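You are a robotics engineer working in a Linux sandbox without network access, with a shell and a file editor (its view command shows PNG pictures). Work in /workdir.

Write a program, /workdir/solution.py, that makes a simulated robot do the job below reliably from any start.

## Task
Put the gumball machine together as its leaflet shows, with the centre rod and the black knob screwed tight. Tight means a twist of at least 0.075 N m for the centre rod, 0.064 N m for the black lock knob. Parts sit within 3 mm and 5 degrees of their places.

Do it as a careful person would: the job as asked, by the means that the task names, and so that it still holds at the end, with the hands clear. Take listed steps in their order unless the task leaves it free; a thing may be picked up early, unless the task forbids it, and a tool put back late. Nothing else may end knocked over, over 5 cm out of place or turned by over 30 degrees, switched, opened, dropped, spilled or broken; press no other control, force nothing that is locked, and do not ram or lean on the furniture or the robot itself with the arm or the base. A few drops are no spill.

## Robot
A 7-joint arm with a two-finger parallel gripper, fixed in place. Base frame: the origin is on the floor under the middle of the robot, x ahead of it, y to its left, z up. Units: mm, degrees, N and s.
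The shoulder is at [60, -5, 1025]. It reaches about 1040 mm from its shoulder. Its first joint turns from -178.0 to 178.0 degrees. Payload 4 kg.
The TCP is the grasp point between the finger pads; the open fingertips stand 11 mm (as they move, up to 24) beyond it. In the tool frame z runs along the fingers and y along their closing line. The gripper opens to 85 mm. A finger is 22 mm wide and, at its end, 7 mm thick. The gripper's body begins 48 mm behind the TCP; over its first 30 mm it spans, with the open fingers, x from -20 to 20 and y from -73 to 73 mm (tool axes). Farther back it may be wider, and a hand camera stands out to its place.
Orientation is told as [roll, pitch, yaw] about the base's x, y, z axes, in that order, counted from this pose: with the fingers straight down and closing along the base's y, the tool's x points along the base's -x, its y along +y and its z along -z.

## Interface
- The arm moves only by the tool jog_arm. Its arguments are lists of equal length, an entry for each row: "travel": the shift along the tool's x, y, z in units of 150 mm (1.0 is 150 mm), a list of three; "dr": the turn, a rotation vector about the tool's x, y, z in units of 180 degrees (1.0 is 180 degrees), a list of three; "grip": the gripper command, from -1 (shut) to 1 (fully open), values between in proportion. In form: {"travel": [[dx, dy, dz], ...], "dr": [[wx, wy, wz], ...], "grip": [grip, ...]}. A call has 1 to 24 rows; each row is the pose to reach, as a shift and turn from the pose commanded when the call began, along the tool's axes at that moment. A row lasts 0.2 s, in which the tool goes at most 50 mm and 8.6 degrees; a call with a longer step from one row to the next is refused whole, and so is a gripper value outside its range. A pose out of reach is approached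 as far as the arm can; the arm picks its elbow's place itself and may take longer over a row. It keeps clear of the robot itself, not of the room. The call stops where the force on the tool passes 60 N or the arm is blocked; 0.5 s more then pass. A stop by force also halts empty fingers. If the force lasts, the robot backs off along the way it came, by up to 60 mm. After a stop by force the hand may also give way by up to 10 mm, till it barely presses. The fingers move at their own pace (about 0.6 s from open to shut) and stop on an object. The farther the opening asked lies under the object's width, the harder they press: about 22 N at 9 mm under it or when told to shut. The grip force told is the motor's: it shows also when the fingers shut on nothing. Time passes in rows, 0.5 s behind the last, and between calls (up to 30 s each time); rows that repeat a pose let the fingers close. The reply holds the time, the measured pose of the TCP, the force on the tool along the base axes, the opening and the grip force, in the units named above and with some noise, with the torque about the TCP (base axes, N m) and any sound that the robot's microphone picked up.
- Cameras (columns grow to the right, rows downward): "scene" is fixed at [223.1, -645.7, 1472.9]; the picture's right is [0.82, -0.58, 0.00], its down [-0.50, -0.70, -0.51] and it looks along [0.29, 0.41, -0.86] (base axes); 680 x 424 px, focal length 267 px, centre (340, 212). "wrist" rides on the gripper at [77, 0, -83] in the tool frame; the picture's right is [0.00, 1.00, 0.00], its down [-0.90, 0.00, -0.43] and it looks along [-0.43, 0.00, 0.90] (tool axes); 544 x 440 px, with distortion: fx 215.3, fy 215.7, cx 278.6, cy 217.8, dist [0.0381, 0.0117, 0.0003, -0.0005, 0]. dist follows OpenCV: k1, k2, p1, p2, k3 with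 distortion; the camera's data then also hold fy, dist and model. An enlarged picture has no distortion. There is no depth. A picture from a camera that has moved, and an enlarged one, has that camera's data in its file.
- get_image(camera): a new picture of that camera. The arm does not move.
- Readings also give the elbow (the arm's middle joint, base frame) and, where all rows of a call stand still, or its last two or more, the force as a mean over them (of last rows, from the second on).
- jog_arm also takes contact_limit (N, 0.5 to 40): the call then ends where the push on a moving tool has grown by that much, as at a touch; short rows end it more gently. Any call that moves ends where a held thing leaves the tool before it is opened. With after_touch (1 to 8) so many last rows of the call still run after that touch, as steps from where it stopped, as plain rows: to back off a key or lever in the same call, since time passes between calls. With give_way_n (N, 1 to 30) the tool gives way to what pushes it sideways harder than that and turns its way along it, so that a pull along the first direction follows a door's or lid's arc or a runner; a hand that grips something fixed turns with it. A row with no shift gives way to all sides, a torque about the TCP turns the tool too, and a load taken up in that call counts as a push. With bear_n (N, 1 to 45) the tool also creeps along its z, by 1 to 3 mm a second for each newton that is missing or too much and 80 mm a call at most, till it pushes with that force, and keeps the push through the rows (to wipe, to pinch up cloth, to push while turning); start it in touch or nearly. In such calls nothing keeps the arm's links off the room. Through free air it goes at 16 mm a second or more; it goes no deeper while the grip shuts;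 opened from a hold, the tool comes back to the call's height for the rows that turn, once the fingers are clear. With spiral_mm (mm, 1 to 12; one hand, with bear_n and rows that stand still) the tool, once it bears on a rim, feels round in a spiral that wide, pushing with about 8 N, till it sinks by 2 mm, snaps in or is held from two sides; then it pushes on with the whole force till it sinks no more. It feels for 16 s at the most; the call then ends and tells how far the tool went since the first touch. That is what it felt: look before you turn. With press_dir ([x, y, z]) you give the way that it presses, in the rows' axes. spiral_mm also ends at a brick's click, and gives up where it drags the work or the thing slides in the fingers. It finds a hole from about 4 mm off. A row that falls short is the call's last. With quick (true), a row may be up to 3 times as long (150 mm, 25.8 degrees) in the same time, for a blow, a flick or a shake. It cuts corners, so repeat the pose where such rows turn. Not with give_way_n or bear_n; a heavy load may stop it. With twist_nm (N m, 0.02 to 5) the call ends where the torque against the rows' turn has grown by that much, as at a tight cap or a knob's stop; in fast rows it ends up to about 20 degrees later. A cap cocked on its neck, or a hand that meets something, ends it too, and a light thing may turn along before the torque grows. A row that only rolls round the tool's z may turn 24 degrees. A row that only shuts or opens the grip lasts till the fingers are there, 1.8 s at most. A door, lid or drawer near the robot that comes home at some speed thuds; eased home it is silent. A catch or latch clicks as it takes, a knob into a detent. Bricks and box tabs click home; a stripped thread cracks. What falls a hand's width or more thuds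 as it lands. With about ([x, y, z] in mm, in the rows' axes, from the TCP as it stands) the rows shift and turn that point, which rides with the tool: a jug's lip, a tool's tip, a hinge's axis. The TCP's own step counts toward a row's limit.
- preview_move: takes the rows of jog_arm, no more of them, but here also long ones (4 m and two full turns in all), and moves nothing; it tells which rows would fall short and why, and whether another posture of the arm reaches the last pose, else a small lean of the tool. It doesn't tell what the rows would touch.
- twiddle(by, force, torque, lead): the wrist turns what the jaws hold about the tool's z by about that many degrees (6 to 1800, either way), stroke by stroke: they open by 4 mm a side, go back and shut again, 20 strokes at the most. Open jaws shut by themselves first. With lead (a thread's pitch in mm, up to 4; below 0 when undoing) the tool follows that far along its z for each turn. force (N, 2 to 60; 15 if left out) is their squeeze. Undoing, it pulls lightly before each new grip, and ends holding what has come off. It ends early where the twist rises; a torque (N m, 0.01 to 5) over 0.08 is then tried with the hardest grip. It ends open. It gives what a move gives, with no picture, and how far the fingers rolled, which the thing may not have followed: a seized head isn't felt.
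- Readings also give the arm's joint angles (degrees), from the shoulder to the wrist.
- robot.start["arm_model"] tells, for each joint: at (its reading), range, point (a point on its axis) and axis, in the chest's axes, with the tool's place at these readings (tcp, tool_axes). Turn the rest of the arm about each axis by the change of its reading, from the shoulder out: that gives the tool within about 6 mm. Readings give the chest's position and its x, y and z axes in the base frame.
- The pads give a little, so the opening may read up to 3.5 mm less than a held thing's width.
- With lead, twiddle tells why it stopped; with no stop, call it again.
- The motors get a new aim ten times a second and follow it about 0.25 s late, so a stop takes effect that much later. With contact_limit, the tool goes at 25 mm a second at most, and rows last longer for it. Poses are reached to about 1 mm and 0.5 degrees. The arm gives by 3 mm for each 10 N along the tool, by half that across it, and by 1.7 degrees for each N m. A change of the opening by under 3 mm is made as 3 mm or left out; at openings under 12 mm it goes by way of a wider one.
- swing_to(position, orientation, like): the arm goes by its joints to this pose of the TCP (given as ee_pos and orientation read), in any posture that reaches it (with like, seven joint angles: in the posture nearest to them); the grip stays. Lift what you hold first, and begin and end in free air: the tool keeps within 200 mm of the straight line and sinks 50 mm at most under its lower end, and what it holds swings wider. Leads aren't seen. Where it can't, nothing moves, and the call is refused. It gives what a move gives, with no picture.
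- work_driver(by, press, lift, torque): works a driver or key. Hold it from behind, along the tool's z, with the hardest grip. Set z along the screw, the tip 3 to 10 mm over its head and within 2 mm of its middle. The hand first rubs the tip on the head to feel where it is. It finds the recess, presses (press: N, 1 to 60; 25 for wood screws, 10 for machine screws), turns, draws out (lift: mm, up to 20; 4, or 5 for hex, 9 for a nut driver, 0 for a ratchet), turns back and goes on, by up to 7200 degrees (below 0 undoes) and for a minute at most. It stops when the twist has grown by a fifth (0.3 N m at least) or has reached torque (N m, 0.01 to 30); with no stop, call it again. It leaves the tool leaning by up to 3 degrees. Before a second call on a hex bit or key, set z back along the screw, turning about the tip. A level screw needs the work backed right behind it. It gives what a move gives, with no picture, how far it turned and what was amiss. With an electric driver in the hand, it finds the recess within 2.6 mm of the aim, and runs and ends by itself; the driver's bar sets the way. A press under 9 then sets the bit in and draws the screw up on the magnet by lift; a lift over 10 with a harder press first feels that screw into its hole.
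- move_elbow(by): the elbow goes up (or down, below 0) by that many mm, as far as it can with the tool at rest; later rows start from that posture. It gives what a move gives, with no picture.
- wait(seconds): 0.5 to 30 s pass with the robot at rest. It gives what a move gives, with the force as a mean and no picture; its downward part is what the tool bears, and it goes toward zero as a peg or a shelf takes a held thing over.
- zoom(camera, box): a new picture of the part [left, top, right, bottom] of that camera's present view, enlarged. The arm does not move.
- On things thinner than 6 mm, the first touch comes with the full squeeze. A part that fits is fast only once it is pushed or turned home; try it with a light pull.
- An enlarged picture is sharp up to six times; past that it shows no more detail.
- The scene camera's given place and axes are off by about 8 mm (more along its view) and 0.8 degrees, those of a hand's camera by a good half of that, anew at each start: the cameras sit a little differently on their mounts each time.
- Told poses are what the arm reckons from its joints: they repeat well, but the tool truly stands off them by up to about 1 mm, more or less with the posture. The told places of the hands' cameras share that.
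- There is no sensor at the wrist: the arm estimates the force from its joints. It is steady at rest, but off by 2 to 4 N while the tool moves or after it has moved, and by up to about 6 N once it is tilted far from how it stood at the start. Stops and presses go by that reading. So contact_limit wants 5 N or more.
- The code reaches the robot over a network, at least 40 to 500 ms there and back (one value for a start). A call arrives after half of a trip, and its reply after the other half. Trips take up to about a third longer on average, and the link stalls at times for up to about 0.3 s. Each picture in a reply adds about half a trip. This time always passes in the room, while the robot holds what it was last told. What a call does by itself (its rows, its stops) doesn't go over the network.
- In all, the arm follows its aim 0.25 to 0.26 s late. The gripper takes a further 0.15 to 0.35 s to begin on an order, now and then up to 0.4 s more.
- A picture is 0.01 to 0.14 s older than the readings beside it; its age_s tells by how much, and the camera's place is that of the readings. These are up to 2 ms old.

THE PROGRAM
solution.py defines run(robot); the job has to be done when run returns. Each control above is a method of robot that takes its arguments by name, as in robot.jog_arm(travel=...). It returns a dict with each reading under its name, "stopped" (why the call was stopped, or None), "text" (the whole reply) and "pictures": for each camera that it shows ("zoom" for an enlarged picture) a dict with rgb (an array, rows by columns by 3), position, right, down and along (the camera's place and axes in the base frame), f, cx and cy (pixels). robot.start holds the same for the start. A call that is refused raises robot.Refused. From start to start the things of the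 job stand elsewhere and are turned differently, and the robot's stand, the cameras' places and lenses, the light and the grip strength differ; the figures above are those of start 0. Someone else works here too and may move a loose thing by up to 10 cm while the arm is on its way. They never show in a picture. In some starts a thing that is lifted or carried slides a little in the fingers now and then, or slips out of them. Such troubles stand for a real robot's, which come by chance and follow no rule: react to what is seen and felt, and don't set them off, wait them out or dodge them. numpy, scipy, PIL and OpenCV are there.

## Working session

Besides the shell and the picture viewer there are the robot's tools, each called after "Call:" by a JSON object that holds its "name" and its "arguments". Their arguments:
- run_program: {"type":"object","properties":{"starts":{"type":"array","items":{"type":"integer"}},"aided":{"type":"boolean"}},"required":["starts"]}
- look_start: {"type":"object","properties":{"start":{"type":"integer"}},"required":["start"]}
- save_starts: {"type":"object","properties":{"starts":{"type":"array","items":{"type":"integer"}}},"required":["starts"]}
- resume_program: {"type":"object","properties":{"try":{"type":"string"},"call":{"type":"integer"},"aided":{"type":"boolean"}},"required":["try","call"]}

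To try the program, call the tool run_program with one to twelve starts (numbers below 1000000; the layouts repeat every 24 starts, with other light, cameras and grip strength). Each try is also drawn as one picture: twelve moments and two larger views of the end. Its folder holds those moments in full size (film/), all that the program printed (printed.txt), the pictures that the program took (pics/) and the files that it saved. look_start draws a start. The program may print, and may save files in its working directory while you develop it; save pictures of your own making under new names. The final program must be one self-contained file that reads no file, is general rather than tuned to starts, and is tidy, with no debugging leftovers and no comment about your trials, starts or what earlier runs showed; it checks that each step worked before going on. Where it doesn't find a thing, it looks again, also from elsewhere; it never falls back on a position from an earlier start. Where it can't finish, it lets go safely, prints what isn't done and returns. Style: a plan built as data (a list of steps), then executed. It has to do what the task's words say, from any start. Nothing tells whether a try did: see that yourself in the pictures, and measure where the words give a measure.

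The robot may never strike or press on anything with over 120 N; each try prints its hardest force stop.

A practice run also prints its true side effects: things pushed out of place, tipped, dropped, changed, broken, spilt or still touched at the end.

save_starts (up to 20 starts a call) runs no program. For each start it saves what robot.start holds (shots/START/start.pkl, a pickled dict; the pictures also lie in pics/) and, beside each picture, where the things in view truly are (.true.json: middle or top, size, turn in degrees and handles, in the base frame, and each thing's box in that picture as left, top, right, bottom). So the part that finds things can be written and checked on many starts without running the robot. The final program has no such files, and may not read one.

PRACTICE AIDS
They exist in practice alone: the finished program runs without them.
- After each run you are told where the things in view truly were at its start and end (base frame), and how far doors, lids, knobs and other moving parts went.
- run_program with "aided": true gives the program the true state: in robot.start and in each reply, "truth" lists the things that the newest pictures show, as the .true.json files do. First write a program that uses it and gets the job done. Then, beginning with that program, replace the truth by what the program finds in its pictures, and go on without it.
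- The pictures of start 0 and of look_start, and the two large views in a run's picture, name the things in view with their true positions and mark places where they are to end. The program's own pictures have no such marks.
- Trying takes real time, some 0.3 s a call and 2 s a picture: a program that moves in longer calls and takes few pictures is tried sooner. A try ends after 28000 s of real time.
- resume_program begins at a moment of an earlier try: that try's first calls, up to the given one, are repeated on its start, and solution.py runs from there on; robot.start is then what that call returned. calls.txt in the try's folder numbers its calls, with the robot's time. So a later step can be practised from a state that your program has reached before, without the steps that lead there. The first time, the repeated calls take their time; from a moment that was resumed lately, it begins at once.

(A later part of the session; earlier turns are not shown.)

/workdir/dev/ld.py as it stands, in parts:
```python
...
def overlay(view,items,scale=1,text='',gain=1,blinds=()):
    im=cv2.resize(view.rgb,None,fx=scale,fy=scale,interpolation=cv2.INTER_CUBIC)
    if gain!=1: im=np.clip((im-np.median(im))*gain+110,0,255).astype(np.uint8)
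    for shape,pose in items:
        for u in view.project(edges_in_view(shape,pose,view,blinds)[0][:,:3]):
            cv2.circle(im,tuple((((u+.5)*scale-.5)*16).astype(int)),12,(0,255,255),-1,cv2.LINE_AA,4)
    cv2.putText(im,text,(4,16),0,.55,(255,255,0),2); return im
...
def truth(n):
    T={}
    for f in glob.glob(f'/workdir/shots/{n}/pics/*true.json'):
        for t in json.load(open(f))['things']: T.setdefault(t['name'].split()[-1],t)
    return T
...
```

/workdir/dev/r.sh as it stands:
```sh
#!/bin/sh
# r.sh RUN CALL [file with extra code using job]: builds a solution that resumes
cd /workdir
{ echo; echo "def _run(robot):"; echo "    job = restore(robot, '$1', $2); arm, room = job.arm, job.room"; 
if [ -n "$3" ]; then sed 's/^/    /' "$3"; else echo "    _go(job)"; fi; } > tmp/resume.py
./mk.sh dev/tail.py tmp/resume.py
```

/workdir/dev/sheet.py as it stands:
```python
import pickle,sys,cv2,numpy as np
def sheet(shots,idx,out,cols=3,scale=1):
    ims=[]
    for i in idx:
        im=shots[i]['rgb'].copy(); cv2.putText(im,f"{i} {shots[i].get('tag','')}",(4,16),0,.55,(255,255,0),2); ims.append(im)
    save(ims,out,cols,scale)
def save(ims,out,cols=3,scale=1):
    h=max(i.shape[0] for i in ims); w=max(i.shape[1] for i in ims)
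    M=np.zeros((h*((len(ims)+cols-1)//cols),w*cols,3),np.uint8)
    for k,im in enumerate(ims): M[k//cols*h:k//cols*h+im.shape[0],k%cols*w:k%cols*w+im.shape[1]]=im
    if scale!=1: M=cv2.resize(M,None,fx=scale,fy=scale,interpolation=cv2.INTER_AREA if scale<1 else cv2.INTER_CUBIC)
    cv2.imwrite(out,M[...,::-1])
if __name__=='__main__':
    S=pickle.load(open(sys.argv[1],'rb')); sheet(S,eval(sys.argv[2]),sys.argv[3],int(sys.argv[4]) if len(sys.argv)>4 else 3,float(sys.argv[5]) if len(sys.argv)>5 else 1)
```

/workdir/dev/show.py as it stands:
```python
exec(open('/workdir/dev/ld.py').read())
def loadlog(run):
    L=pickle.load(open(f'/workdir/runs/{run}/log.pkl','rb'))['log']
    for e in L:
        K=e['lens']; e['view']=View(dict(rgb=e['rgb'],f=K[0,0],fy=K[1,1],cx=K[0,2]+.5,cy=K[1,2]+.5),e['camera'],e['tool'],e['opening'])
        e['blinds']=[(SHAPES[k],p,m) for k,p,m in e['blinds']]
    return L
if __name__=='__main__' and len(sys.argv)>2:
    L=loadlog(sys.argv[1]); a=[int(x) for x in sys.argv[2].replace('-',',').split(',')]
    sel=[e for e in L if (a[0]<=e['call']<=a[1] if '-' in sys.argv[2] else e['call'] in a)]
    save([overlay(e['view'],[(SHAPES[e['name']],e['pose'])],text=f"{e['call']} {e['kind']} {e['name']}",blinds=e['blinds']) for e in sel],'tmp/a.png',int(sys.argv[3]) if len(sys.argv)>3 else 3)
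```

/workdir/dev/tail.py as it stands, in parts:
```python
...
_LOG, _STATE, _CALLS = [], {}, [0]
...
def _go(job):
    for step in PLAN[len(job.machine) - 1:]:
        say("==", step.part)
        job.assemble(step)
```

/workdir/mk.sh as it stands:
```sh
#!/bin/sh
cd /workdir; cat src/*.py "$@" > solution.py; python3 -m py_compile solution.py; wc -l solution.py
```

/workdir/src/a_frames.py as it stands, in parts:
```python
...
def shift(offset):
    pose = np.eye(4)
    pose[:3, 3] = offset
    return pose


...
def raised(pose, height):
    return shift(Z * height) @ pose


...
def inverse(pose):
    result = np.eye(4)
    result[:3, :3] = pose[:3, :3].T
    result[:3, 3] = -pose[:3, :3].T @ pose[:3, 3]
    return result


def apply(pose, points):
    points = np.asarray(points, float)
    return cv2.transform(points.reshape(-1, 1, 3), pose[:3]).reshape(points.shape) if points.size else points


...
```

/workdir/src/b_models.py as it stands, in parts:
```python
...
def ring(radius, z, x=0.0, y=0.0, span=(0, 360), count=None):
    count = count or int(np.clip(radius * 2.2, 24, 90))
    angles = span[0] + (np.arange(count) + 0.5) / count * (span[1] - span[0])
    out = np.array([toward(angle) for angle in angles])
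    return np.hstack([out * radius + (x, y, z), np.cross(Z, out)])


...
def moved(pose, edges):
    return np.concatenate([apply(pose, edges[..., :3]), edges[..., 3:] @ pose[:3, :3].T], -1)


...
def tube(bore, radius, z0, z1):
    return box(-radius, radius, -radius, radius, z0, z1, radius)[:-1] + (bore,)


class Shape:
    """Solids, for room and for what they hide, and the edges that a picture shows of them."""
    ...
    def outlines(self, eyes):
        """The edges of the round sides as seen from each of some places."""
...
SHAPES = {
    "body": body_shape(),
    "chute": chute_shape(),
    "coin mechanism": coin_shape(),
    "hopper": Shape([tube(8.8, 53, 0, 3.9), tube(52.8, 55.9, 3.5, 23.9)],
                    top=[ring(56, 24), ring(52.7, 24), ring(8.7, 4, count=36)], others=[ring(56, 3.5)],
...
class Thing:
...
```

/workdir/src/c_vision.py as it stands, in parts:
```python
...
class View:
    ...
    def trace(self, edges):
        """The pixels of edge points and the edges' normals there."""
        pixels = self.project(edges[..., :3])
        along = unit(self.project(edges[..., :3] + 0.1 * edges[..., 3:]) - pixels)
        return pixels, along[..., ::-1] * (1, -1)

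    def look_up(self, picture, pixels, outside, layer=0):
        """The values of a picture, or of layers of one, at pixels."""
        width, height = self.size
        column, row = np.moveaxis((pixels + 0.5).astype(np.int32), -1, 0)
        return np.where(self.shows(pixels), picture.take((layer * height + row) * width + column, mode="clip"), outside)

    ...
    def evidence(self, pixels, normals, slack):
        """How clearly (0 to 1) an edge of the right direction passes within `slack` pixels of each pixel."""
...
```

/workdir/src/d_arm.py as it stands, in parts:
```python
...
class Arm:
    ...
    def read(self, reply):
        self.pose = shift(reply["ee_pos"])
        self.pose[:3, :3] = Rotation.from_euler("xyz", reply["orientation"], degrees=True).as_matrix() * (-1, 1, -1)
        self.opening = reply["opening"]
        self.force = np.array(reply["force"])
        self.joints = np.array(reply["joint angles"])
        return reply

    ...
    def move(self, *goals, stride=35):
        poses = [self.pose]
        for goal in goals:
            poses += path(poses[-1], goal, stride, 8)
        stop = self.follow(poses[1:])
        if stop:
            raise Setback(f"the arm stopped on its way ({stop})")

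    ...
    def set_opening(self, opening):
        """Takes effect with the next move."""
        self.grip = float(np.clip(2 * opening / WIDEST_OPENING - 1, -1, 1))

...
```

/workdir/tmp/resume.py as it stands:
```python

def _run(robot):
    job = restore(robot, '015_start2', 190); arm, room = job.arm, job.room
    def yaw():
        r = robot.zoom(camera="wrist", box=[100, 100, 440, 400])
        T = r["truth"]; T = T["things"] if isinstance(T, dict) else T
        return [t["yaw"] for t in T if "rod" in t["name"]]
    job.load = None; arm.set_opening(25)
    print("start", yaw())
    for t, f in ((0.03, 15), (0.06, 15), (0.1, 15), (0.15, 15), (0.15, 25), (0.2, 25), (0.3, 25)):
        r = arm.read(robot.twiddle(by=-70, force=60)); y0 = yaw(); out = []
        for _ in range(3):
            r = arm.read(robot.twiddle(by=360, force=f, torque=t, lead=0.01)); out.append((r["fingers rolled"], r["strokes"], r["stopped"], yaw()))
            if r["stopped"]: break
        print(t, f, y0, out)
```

Call:
{"name": "resume_program", "arguments": {"try": "runs/016_start2", "call": 199, "aided": true}}

```text
start 2: the program ran to its end; ended at 663 s after 29 calls; force stops 0; side effects: none; picture: runs/018_start2/film.png
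truly, at the start (base frame, mm): red machine body middle [376.0, -442.0, 804.0], turned -139.0 degrees; gumball chute middle [211.0, -476.0, 761.0], turned -137.0 degrees; coin mechanism middle [270.0, -538.0, 767.0], turned -137.0 degrees; red hopper middle [482.0, -206.0, 756.0], turned -133.0 degrees; white dosing wheel middle [235.0, -676.0, 755.0], turned -137.0 degrees; silver brush plate middle [149.0, -578.0, 751.0], turned -137.0 degrees; clear globe middle [611.0, -329.0, 796.0], turned -137.0 degrees; red globe lid middle [327.0, -584.0, 757.0], turned -34.0 degrees; centre rod middle [494.0, -374.0, 812.0], turned -133.0 degrees; black lock knob middle [369.0, -275.0, 753.0], turned 29.0 degrees; grey parts tray middle [238.0, -604.0, 748.0], turned -137.0 degrees; coin middle [-335.0, -573.0, 821.0], turned -9.0 degrees; coin middle [-361.0, -529.0, 823.0], turned 153.0 degrees
truly, at the end (base frame, mm): red machine body middle [376.0, -442.0, 804.0], turned -139.0 degrees; gumball chute middle [336.0, -398.0, 769.0], turned -139.0 degrees; coin mechanism middle [337.0, -397.0, 810.0], turned -139.0 degrees; red hopper middle [377.0, -445.0, 847.0], turned -167.0 degrees; white dosing wheel middle [377.0, -445.0, 850.0], turned -139.0 degrees; silver brush plate middle [378.0, -445.0, 856.0], turned -139.0 degrees; clear globe middle [611.0, -329.0, 796.0], turned -137.0 degrees; red globe lid middle [327.0, -584.0, 757.0], turned -34.0 degrees; centre rod middle [378.0, -445.0, 923.0], turned -137.0 degrees; black lock knob middle [369.0, -275.0, 753.0], turned 29.0 degrees; grey parts tray middle [520.0, -295.0, 749.0], turned -133.0 degrees; grey parts tray middle [238.0, -604.0, 748.0], turned -137.0 degrees; gumball machine leaflet middle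 [541.0, -720.0, 873.0], turned -136.0 degrees
start [-129.0]
[194] STOP twiddle the twist at the wrist rose to the torque asked for
0.03 15 [-58.0] [(41.0, 2, 'the twist at the wrist rose to the torque asked for', [-116.0])]
[198] STOP twiddle the twist at the wrist rose to the torque asked for
0.06 15 [-46.0] [(71.0, 3, 'the twist at the wrist rose to the torque asked for', [-123.0])]
[202] STOP twiddle the twist at the wrist rose to the torque asked for
0.1 15 [-53.0] [(72.0, 3, 'the twist at the wrist rose to the torque asked for', [-131.0])]
[206] STOP twiddle the twist at the wrist rose to the torque asked for
0.15 15 [-61.0] [(71.0, 3, 'the twist at the wrist rose to the torque asked for', [-136.0])]
[210] STOP twiddle the twist at the wrist rose to the torque asked for
0.15 25 [-68.0] [(61.0, 3, 'the twist at the wrist rose to the torque asked for', [-136.0])]
[214] STOP twiddle the twist at the wrist rose to the torque asked for
0.2 25 [-66.0] [(71.0, 3, 'the twist at the wrist rose to the torque asked for', [-137.0])]
[218] STOP twiddle the twist at the wrist rose to the torque asked for
0.3 25 [-69.0] [(87.0, 3, 'the twist at the wrist rose to the torque asked for', [-137.0])]
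real 328 cpu 1 MB 108
```

```bash
cd /workdir && cat > tmp/x.py <<'E'
_CALLS[0] = 199
job.load = None; arm.set_opening(30)
room.things["centre rod"] = Thing(SHAPES["centre rod"], room.things["body"].pose @ shift(Z * 119.5)); job.machine.append("centre rod")
arm.move(raised(arm.pose, 95), stride=12)
_go(job)
E
dev/r.sh 015_start2 190 tmp/x.py
```

```text
1329 solution.py
```

Call:
{"name": "resume_program", "arguments": {"try": "runs/016_start2", "call": 199}}

```text
start 2: the program ran to its end; ended at 636 s after 83 calls; force stops 0; side effects: gb knob is still touched; picture: runs/019_start2/film.png
truly, at the start (base frame, mm): red machine body middle [376.0, -442.0, 804.0], turned -139.0 degrees; gumball chute middle [211.0, -476.0, 761.0], turned -137.0 degrees; coin mechanism middle [270.0, -538.0, 767.0], turned -137.0 degrees; red hopper middle [482.0, -206.0, 756.0], turned -133.0 degrees; white dosing wheel middle [235.0, -676.0, 755.0], turned -137.0 degrees; silver brush plate middle [149.0, -578.0, 751.0], turned -137.0 degrees; clear globe middle [611.0, -329.0, 796.0], turned -137.0 degrees; red globe lid middle [327.0, -584.0, 757.0], turned -34.0 degrees; centre rod middle [494.0, -374.0, 812.0], turned -133.0 degrees; black lock knob middle [369.0, -275.0, 753.0], turned 29.0 degrees; grey parts tray middle [238.0, -604.0, 748.0], turned -137.0 degrees; coin middle [-335.0, -573.0, 821.0], turned -9.0 degrees; coin middle [-361.0, -529.0, 823.0], turned 153.0 degrees
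truly, at the end (base frame, mm): red machine body middle [376.0, -442.0, 804.0], turned -139.0 degrees; red hopper middle [377.0, -445.0, 847.0], turned -167.0 degrees; white dosing wheel middle [378.0, -445.0, 850.0], turned -139.0 degrees; silver brush plate middle [378.0, -445.0, 856.0], turned -139.0 degrees; clear globe middle [378.0, -445.0, 903.0], turned -157.0 degrees; red globe lid middle [378.0, -445.0, 962.0], turned -23.0 degrees; black lock knob middle [378.0, -445.0, 993.0], turned 28.0 degrees; grey parts tray middle [520.0, -295.0, 749.0], turned -133.0 degrees; grey parts tray middle [238.0, -604.0, 748.0], turned -137.0 degrees; gumball machine leaflet middle [541.0, -720.0, 873.0], turned -136.0 degrees
] sight globe sup 0.60 seen 1.00 d [-0.1  0.1 -0.3] rot [-0.1  0.2  0. ]
[202] grasp 120 roll 0.8 tilt 0.0
[204] sight globe sup 0.48 seen 1.00 d [ 0.2  0.2 -0.3] rot [-0.1  0.   0. ]
[210] closed 58.1 58 off [ 0.5 -0.3  0.9]
[212] held  sup 0.35 seen 0.94 d [0.3 0.5 0.1] rot [ 0.   0.  -0.1]
[214] mark hoppe sup 0.49 seen 0.86 d [ 0.   0.8 -0. ] rot [-0. -0.  0.]
[216] held  sup 0.31 seen 0.94 d [-0.3  0.3 -1.5] rot [-2.8 -2.1  0.6]
[225] down to -0.1 force [-3.4  0.2  1.8]
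[226] held  sup 0.26 seen 0.95 d [ 1.6 -1.4  0.1] rot [-0.4 -2.   0.5]
[226] part at [ -0.9   2.7 111.6]
[230] sight globe sup 0.46 seen 1.00 d [-0.3  0.2  1.2] rot [ 0.4  2.1 -0. ]
[230] rests at [  0.4   0.8 112.7]
[230] == lid
[232] sight lid sup 0.82 seen 1.00 d [-0.1  0.  -0.4] rot [-0.1 -0.2 -0. ]
[232] grasp 150 roll 5.5 tilt 0.0
[234] sight lid sup 0.79 seen 0.96 d [ 0.7 -0.3  0.6] rot [-0.   0.1  0. ]
[240] closed 25.7 26 off [-0.1 -0.3 -0.8]
[242] held  sup 0.72 seen 0.82 d [ 0.3  0.2 -0.2] rot [ 0.1  0.2 -0. ]
[244] mark centr sup 0.49 seen 1.00 d [0.3 0.1 0. ] rot [-0.  0.  0.]
[246] held  sup 0.58 seen 0.83 d [-0.  0.  0.] rot [ 0.2  0.1 -0. ]
[254] down to 3.3 force [-1.7  1.5 -1. ]
[255] held  sup 0.48 seen 0.82 d [-0.1  0.  -0. ] rot [ 0.2  0.2 -0. ]
[255] part at [ -0.    0.5 209.7]
[259] sight lid sup 0.75 seen 0.95 d [-0.  -0.1 -0.4] rot [-0.1 -0.1  0. ]
[259] rests at [  0.1   0.6 209.4]
[259] == knob
[261] sight knob sup 0.75 seen 1.00 d [ 0.4 -0.  -2. ] rot [-0.  -1.8 -0. ]
[261] grasp 135 roll -2.2 tilt 0.0
[263] sight knob sup 0.61 seen 1.00 d [ 0.3 -0.4  1.1] rot [0.7 1.  0. ]
[269] closed 28.3 29 off [ 0.  0. -0.]
[271] held  sup 0.67 seen 0.76 d [0.5 0.7 0.6] rot [-2.   1.7 -2.5]
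[273] mark centr sup 0.61 seen 0.56 d [ 0.2 -0.4 -0. ] rot [0. 0. 0.]
[275] held  sup 0.56 seen 0.78 d [ 0.  -0.1  0.1] rot [ 0.9  0.4 -0. ]
[281] down to 11.1 force [-3.1  1.8 -2.1]
[282] held  sup 0.55 seen 0.78 d [ 0.2 -0.2  0.2] rot [ 0.7  1.8 -0.8]
[282] part at [ -0.5   0.8 243.9]
Traceback (most recent call last):
  File "solution.py", line 1294, in run
    _run(_Counted(robot))
    ~~~~^^^^^^^^^^^^^^^^^
  File "solution.py", line 1329, in _run
    _go(job)
    ~~~^^^^^
  File "solution.py", line 1321, in _go
    job.assemble(step)
    ~~~~~~~~~~~~^^^^^^
  File "solution.py", line 1314, in g
    try: return f(self, *a, **k)
                ~^^^^^^^^^^^^^^^
  File "solution.py", line 1249, in assemble
    raise Setback("thread")
<run_path>.Setback: thread
real 153 cpu 6 MB 143
```

```bash
cd /workdir && rm -f tmp/a.png; python3 dev/show.py 019_start2 212,214,216,226,244,255,273,282 4 && python3 -c "
import cv2;i=cv2.imread('/workdir/tmp/a.png');cv2.imwrite('/workdir/tmp/a.png',cv2.resize(i,None,fx=.85,fy=.85,interpolation=cv2.INTER_AREA))"; python3 -c "
exec(open('/workdir/dev/ld.py').read());T=truth(2);print({k:(v['centre'][2],v['size']) for k,v in T.items()})"
```

```text
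{'body': (804.0, [120.0, 126.0, 129.0]), 'chute': (761.0, [60.0, 28.0, 35.0]), 'mechanism': (767.0, [60.0, 28.0, 47.0]), 'hopper': (756.0, [112.0, 112.0, 24.0]), 'wheel': (755.0, [92.0, 92.0, 22.0]), 'plate': (751.0, [100.0, 100.0, 15.0]), 'globe': (796.0, [122.0, 122.0, 104.0]), 'lid': (757.0, [70.0, 70.0, 26.0]), 'rod': (812.0, [16.0, 16.0, 127.0]), 'knob': (753.0, [29.0, 29.0, 19.0]), 'tray': (748.0, [240.0, 320.0, 16.0]), 'coin': (821.0, [20.0, 20.0, 2.0])}
```

View /workdir/tmp/a.png

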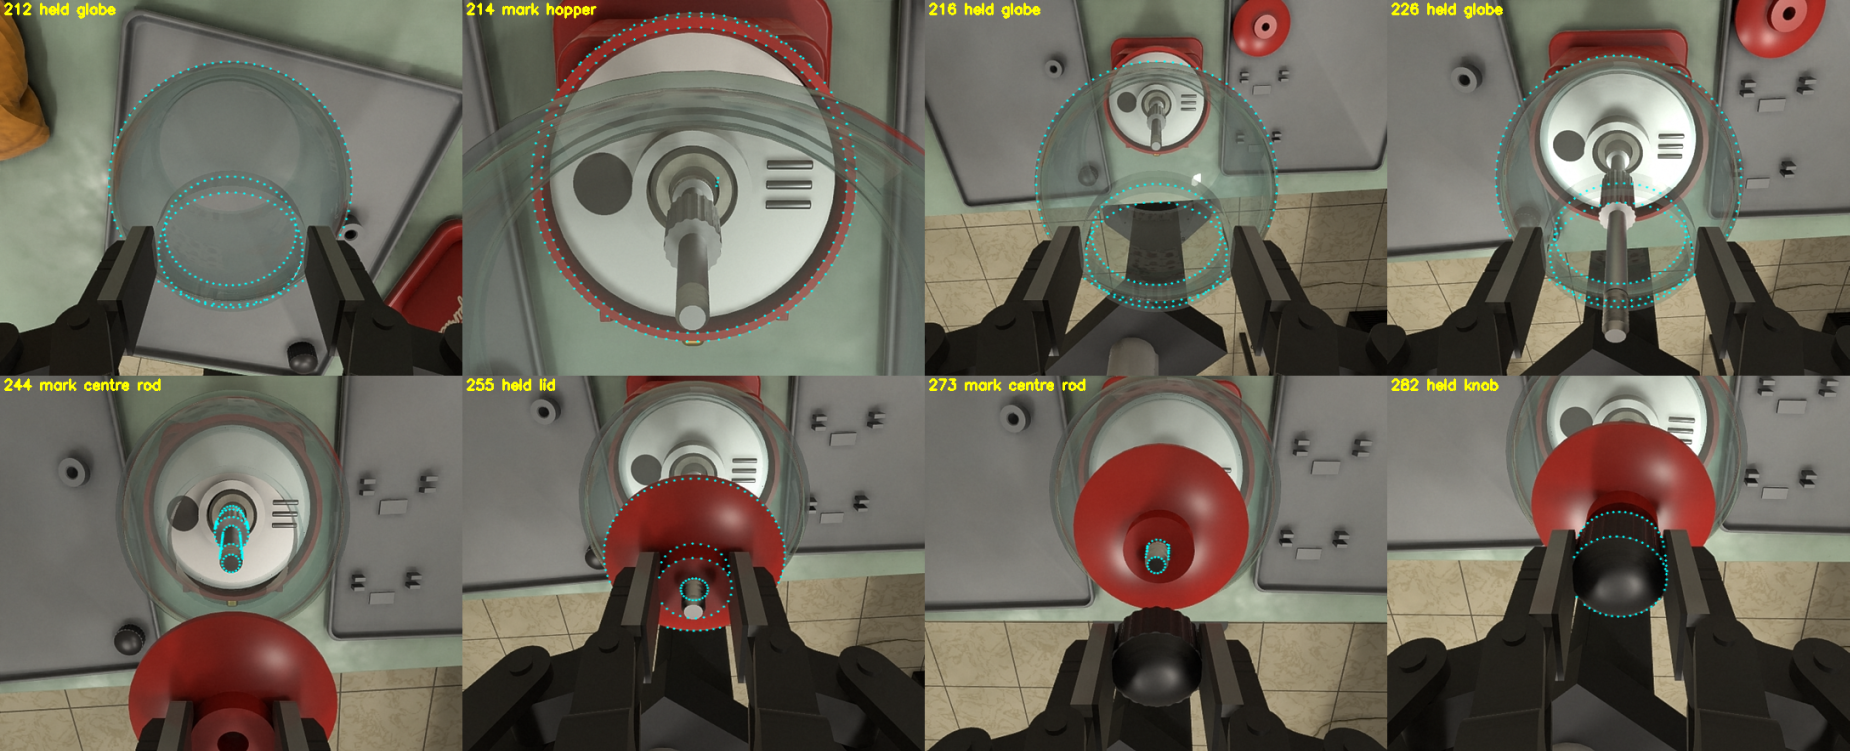

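```bash
cd /workdir && cat > dev/t8.py <<'E'
exec(open('/workdir/dev/show.py').read().split("if __name__")[0])
e={x['call']:x for x in loadlog('019_start2')}
H=inverse(e[212]['tool'])@e[212]['pose']
items=[(e[202]['view'],e[202]['pose']),(e[204]['view'],e[204]['pose']),(e[212]['view'],e[212]['pose']),(e[216]['view'],e[216]['tool']@H)]
rs=np.arange(20,62,.25); zs=np.arange(-2,108,.5); M=0
for v,P in items[:3]:
    c,s=ring(1,0,count=72).T[:2]
    R,Zz=np.meshgrid(rs,zs); E=np.zeros(R.shape+(72,6)); E[...,0]=R[...,None]*c; E[...,1]=R[...,None]*s; E[...,2]=Zz[...,None]; E[...,3]=-s; E[...,4]=c
    px,n=v.trace(moved(P,E)); ang=(np.arctan2(n[...,1],n[...,0])*12/np.pi+12.5).astype(int)%12
    M=M+v.look_up(np.array(v.contrast),px,0,ang).mean(-1)/255/3
from scipy.ndimage import maximum_filter
i,j=np.nonzero((M==maximum_filter(M,5))&(M>.12))
print(sorted([(round(M[a,b],2).item(),rs[b].item(),zs[a].item()) for a,b in zip(i,j)])[::-1][:24])
for k,(v,P) in enumerate(items):
    out=[]
    for R in np.arange(56,62.5,.5):
        E=moved(P,Shape([tube(0,1,0,1)],ball=(R,44)).outlines(apply(inverse(P),v.eye)[None])[0]); out.append(int(100*v.evidence(*v.trace(E),2).mean()))
    print(out)
save([overlay(v,[],gain=3) for v,P in items[1:3]],'tmp/a.png',2)
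E
rm -f tmp/a.png; python3 dev/t8.py
```

```text
[(0.4, 26.5, 103.5), (0.38, 26.25, 92.0), (0.35, 61.25, 50.5), (0.33, 56.75, 68.0), (0.33, 25.75, 95.5), (0.32, 29.0, 91.5), (0.32, 28.25, 89.5), (0.32, 27.25, 87.0), (0.32, 27.0, 99.5), (0.32, 26.25, 106.5), (0.31, 59.0, 60.5), (0.31, 58.0, 63.0), (0.31, 57.5, 66.0), (0.3, 45.75, 0.5), (0.3, 29.0, 104.0), (0.25, 25.25, 101.0), (0.24, 27.75, 94.0), (0.23, 61.25, 43.5), (0.23, 61.0, 42.0), (0.22, 28.75, 78.5), (0.2, 30.75, 97.0), (0.19, 24.0, 107.0), (0.18, 60.25, 32.0), (0.18, 55.75, 64.0)]
[17, 10, 9, 14, 19, 22, 26, 35, 46, 55, 56, 53, 42]
[16, 12, 13, 22, 35, 40, 35, 29, 42, 58, 61, 51, 27]
[13, 7, 5, 12, 23, 30, 30, 28, 35, 42, 39, 33, 20]
[6, 8, 14, 19, 21, 20, 20, 23, 29, 34, 33, 26, 14]
```

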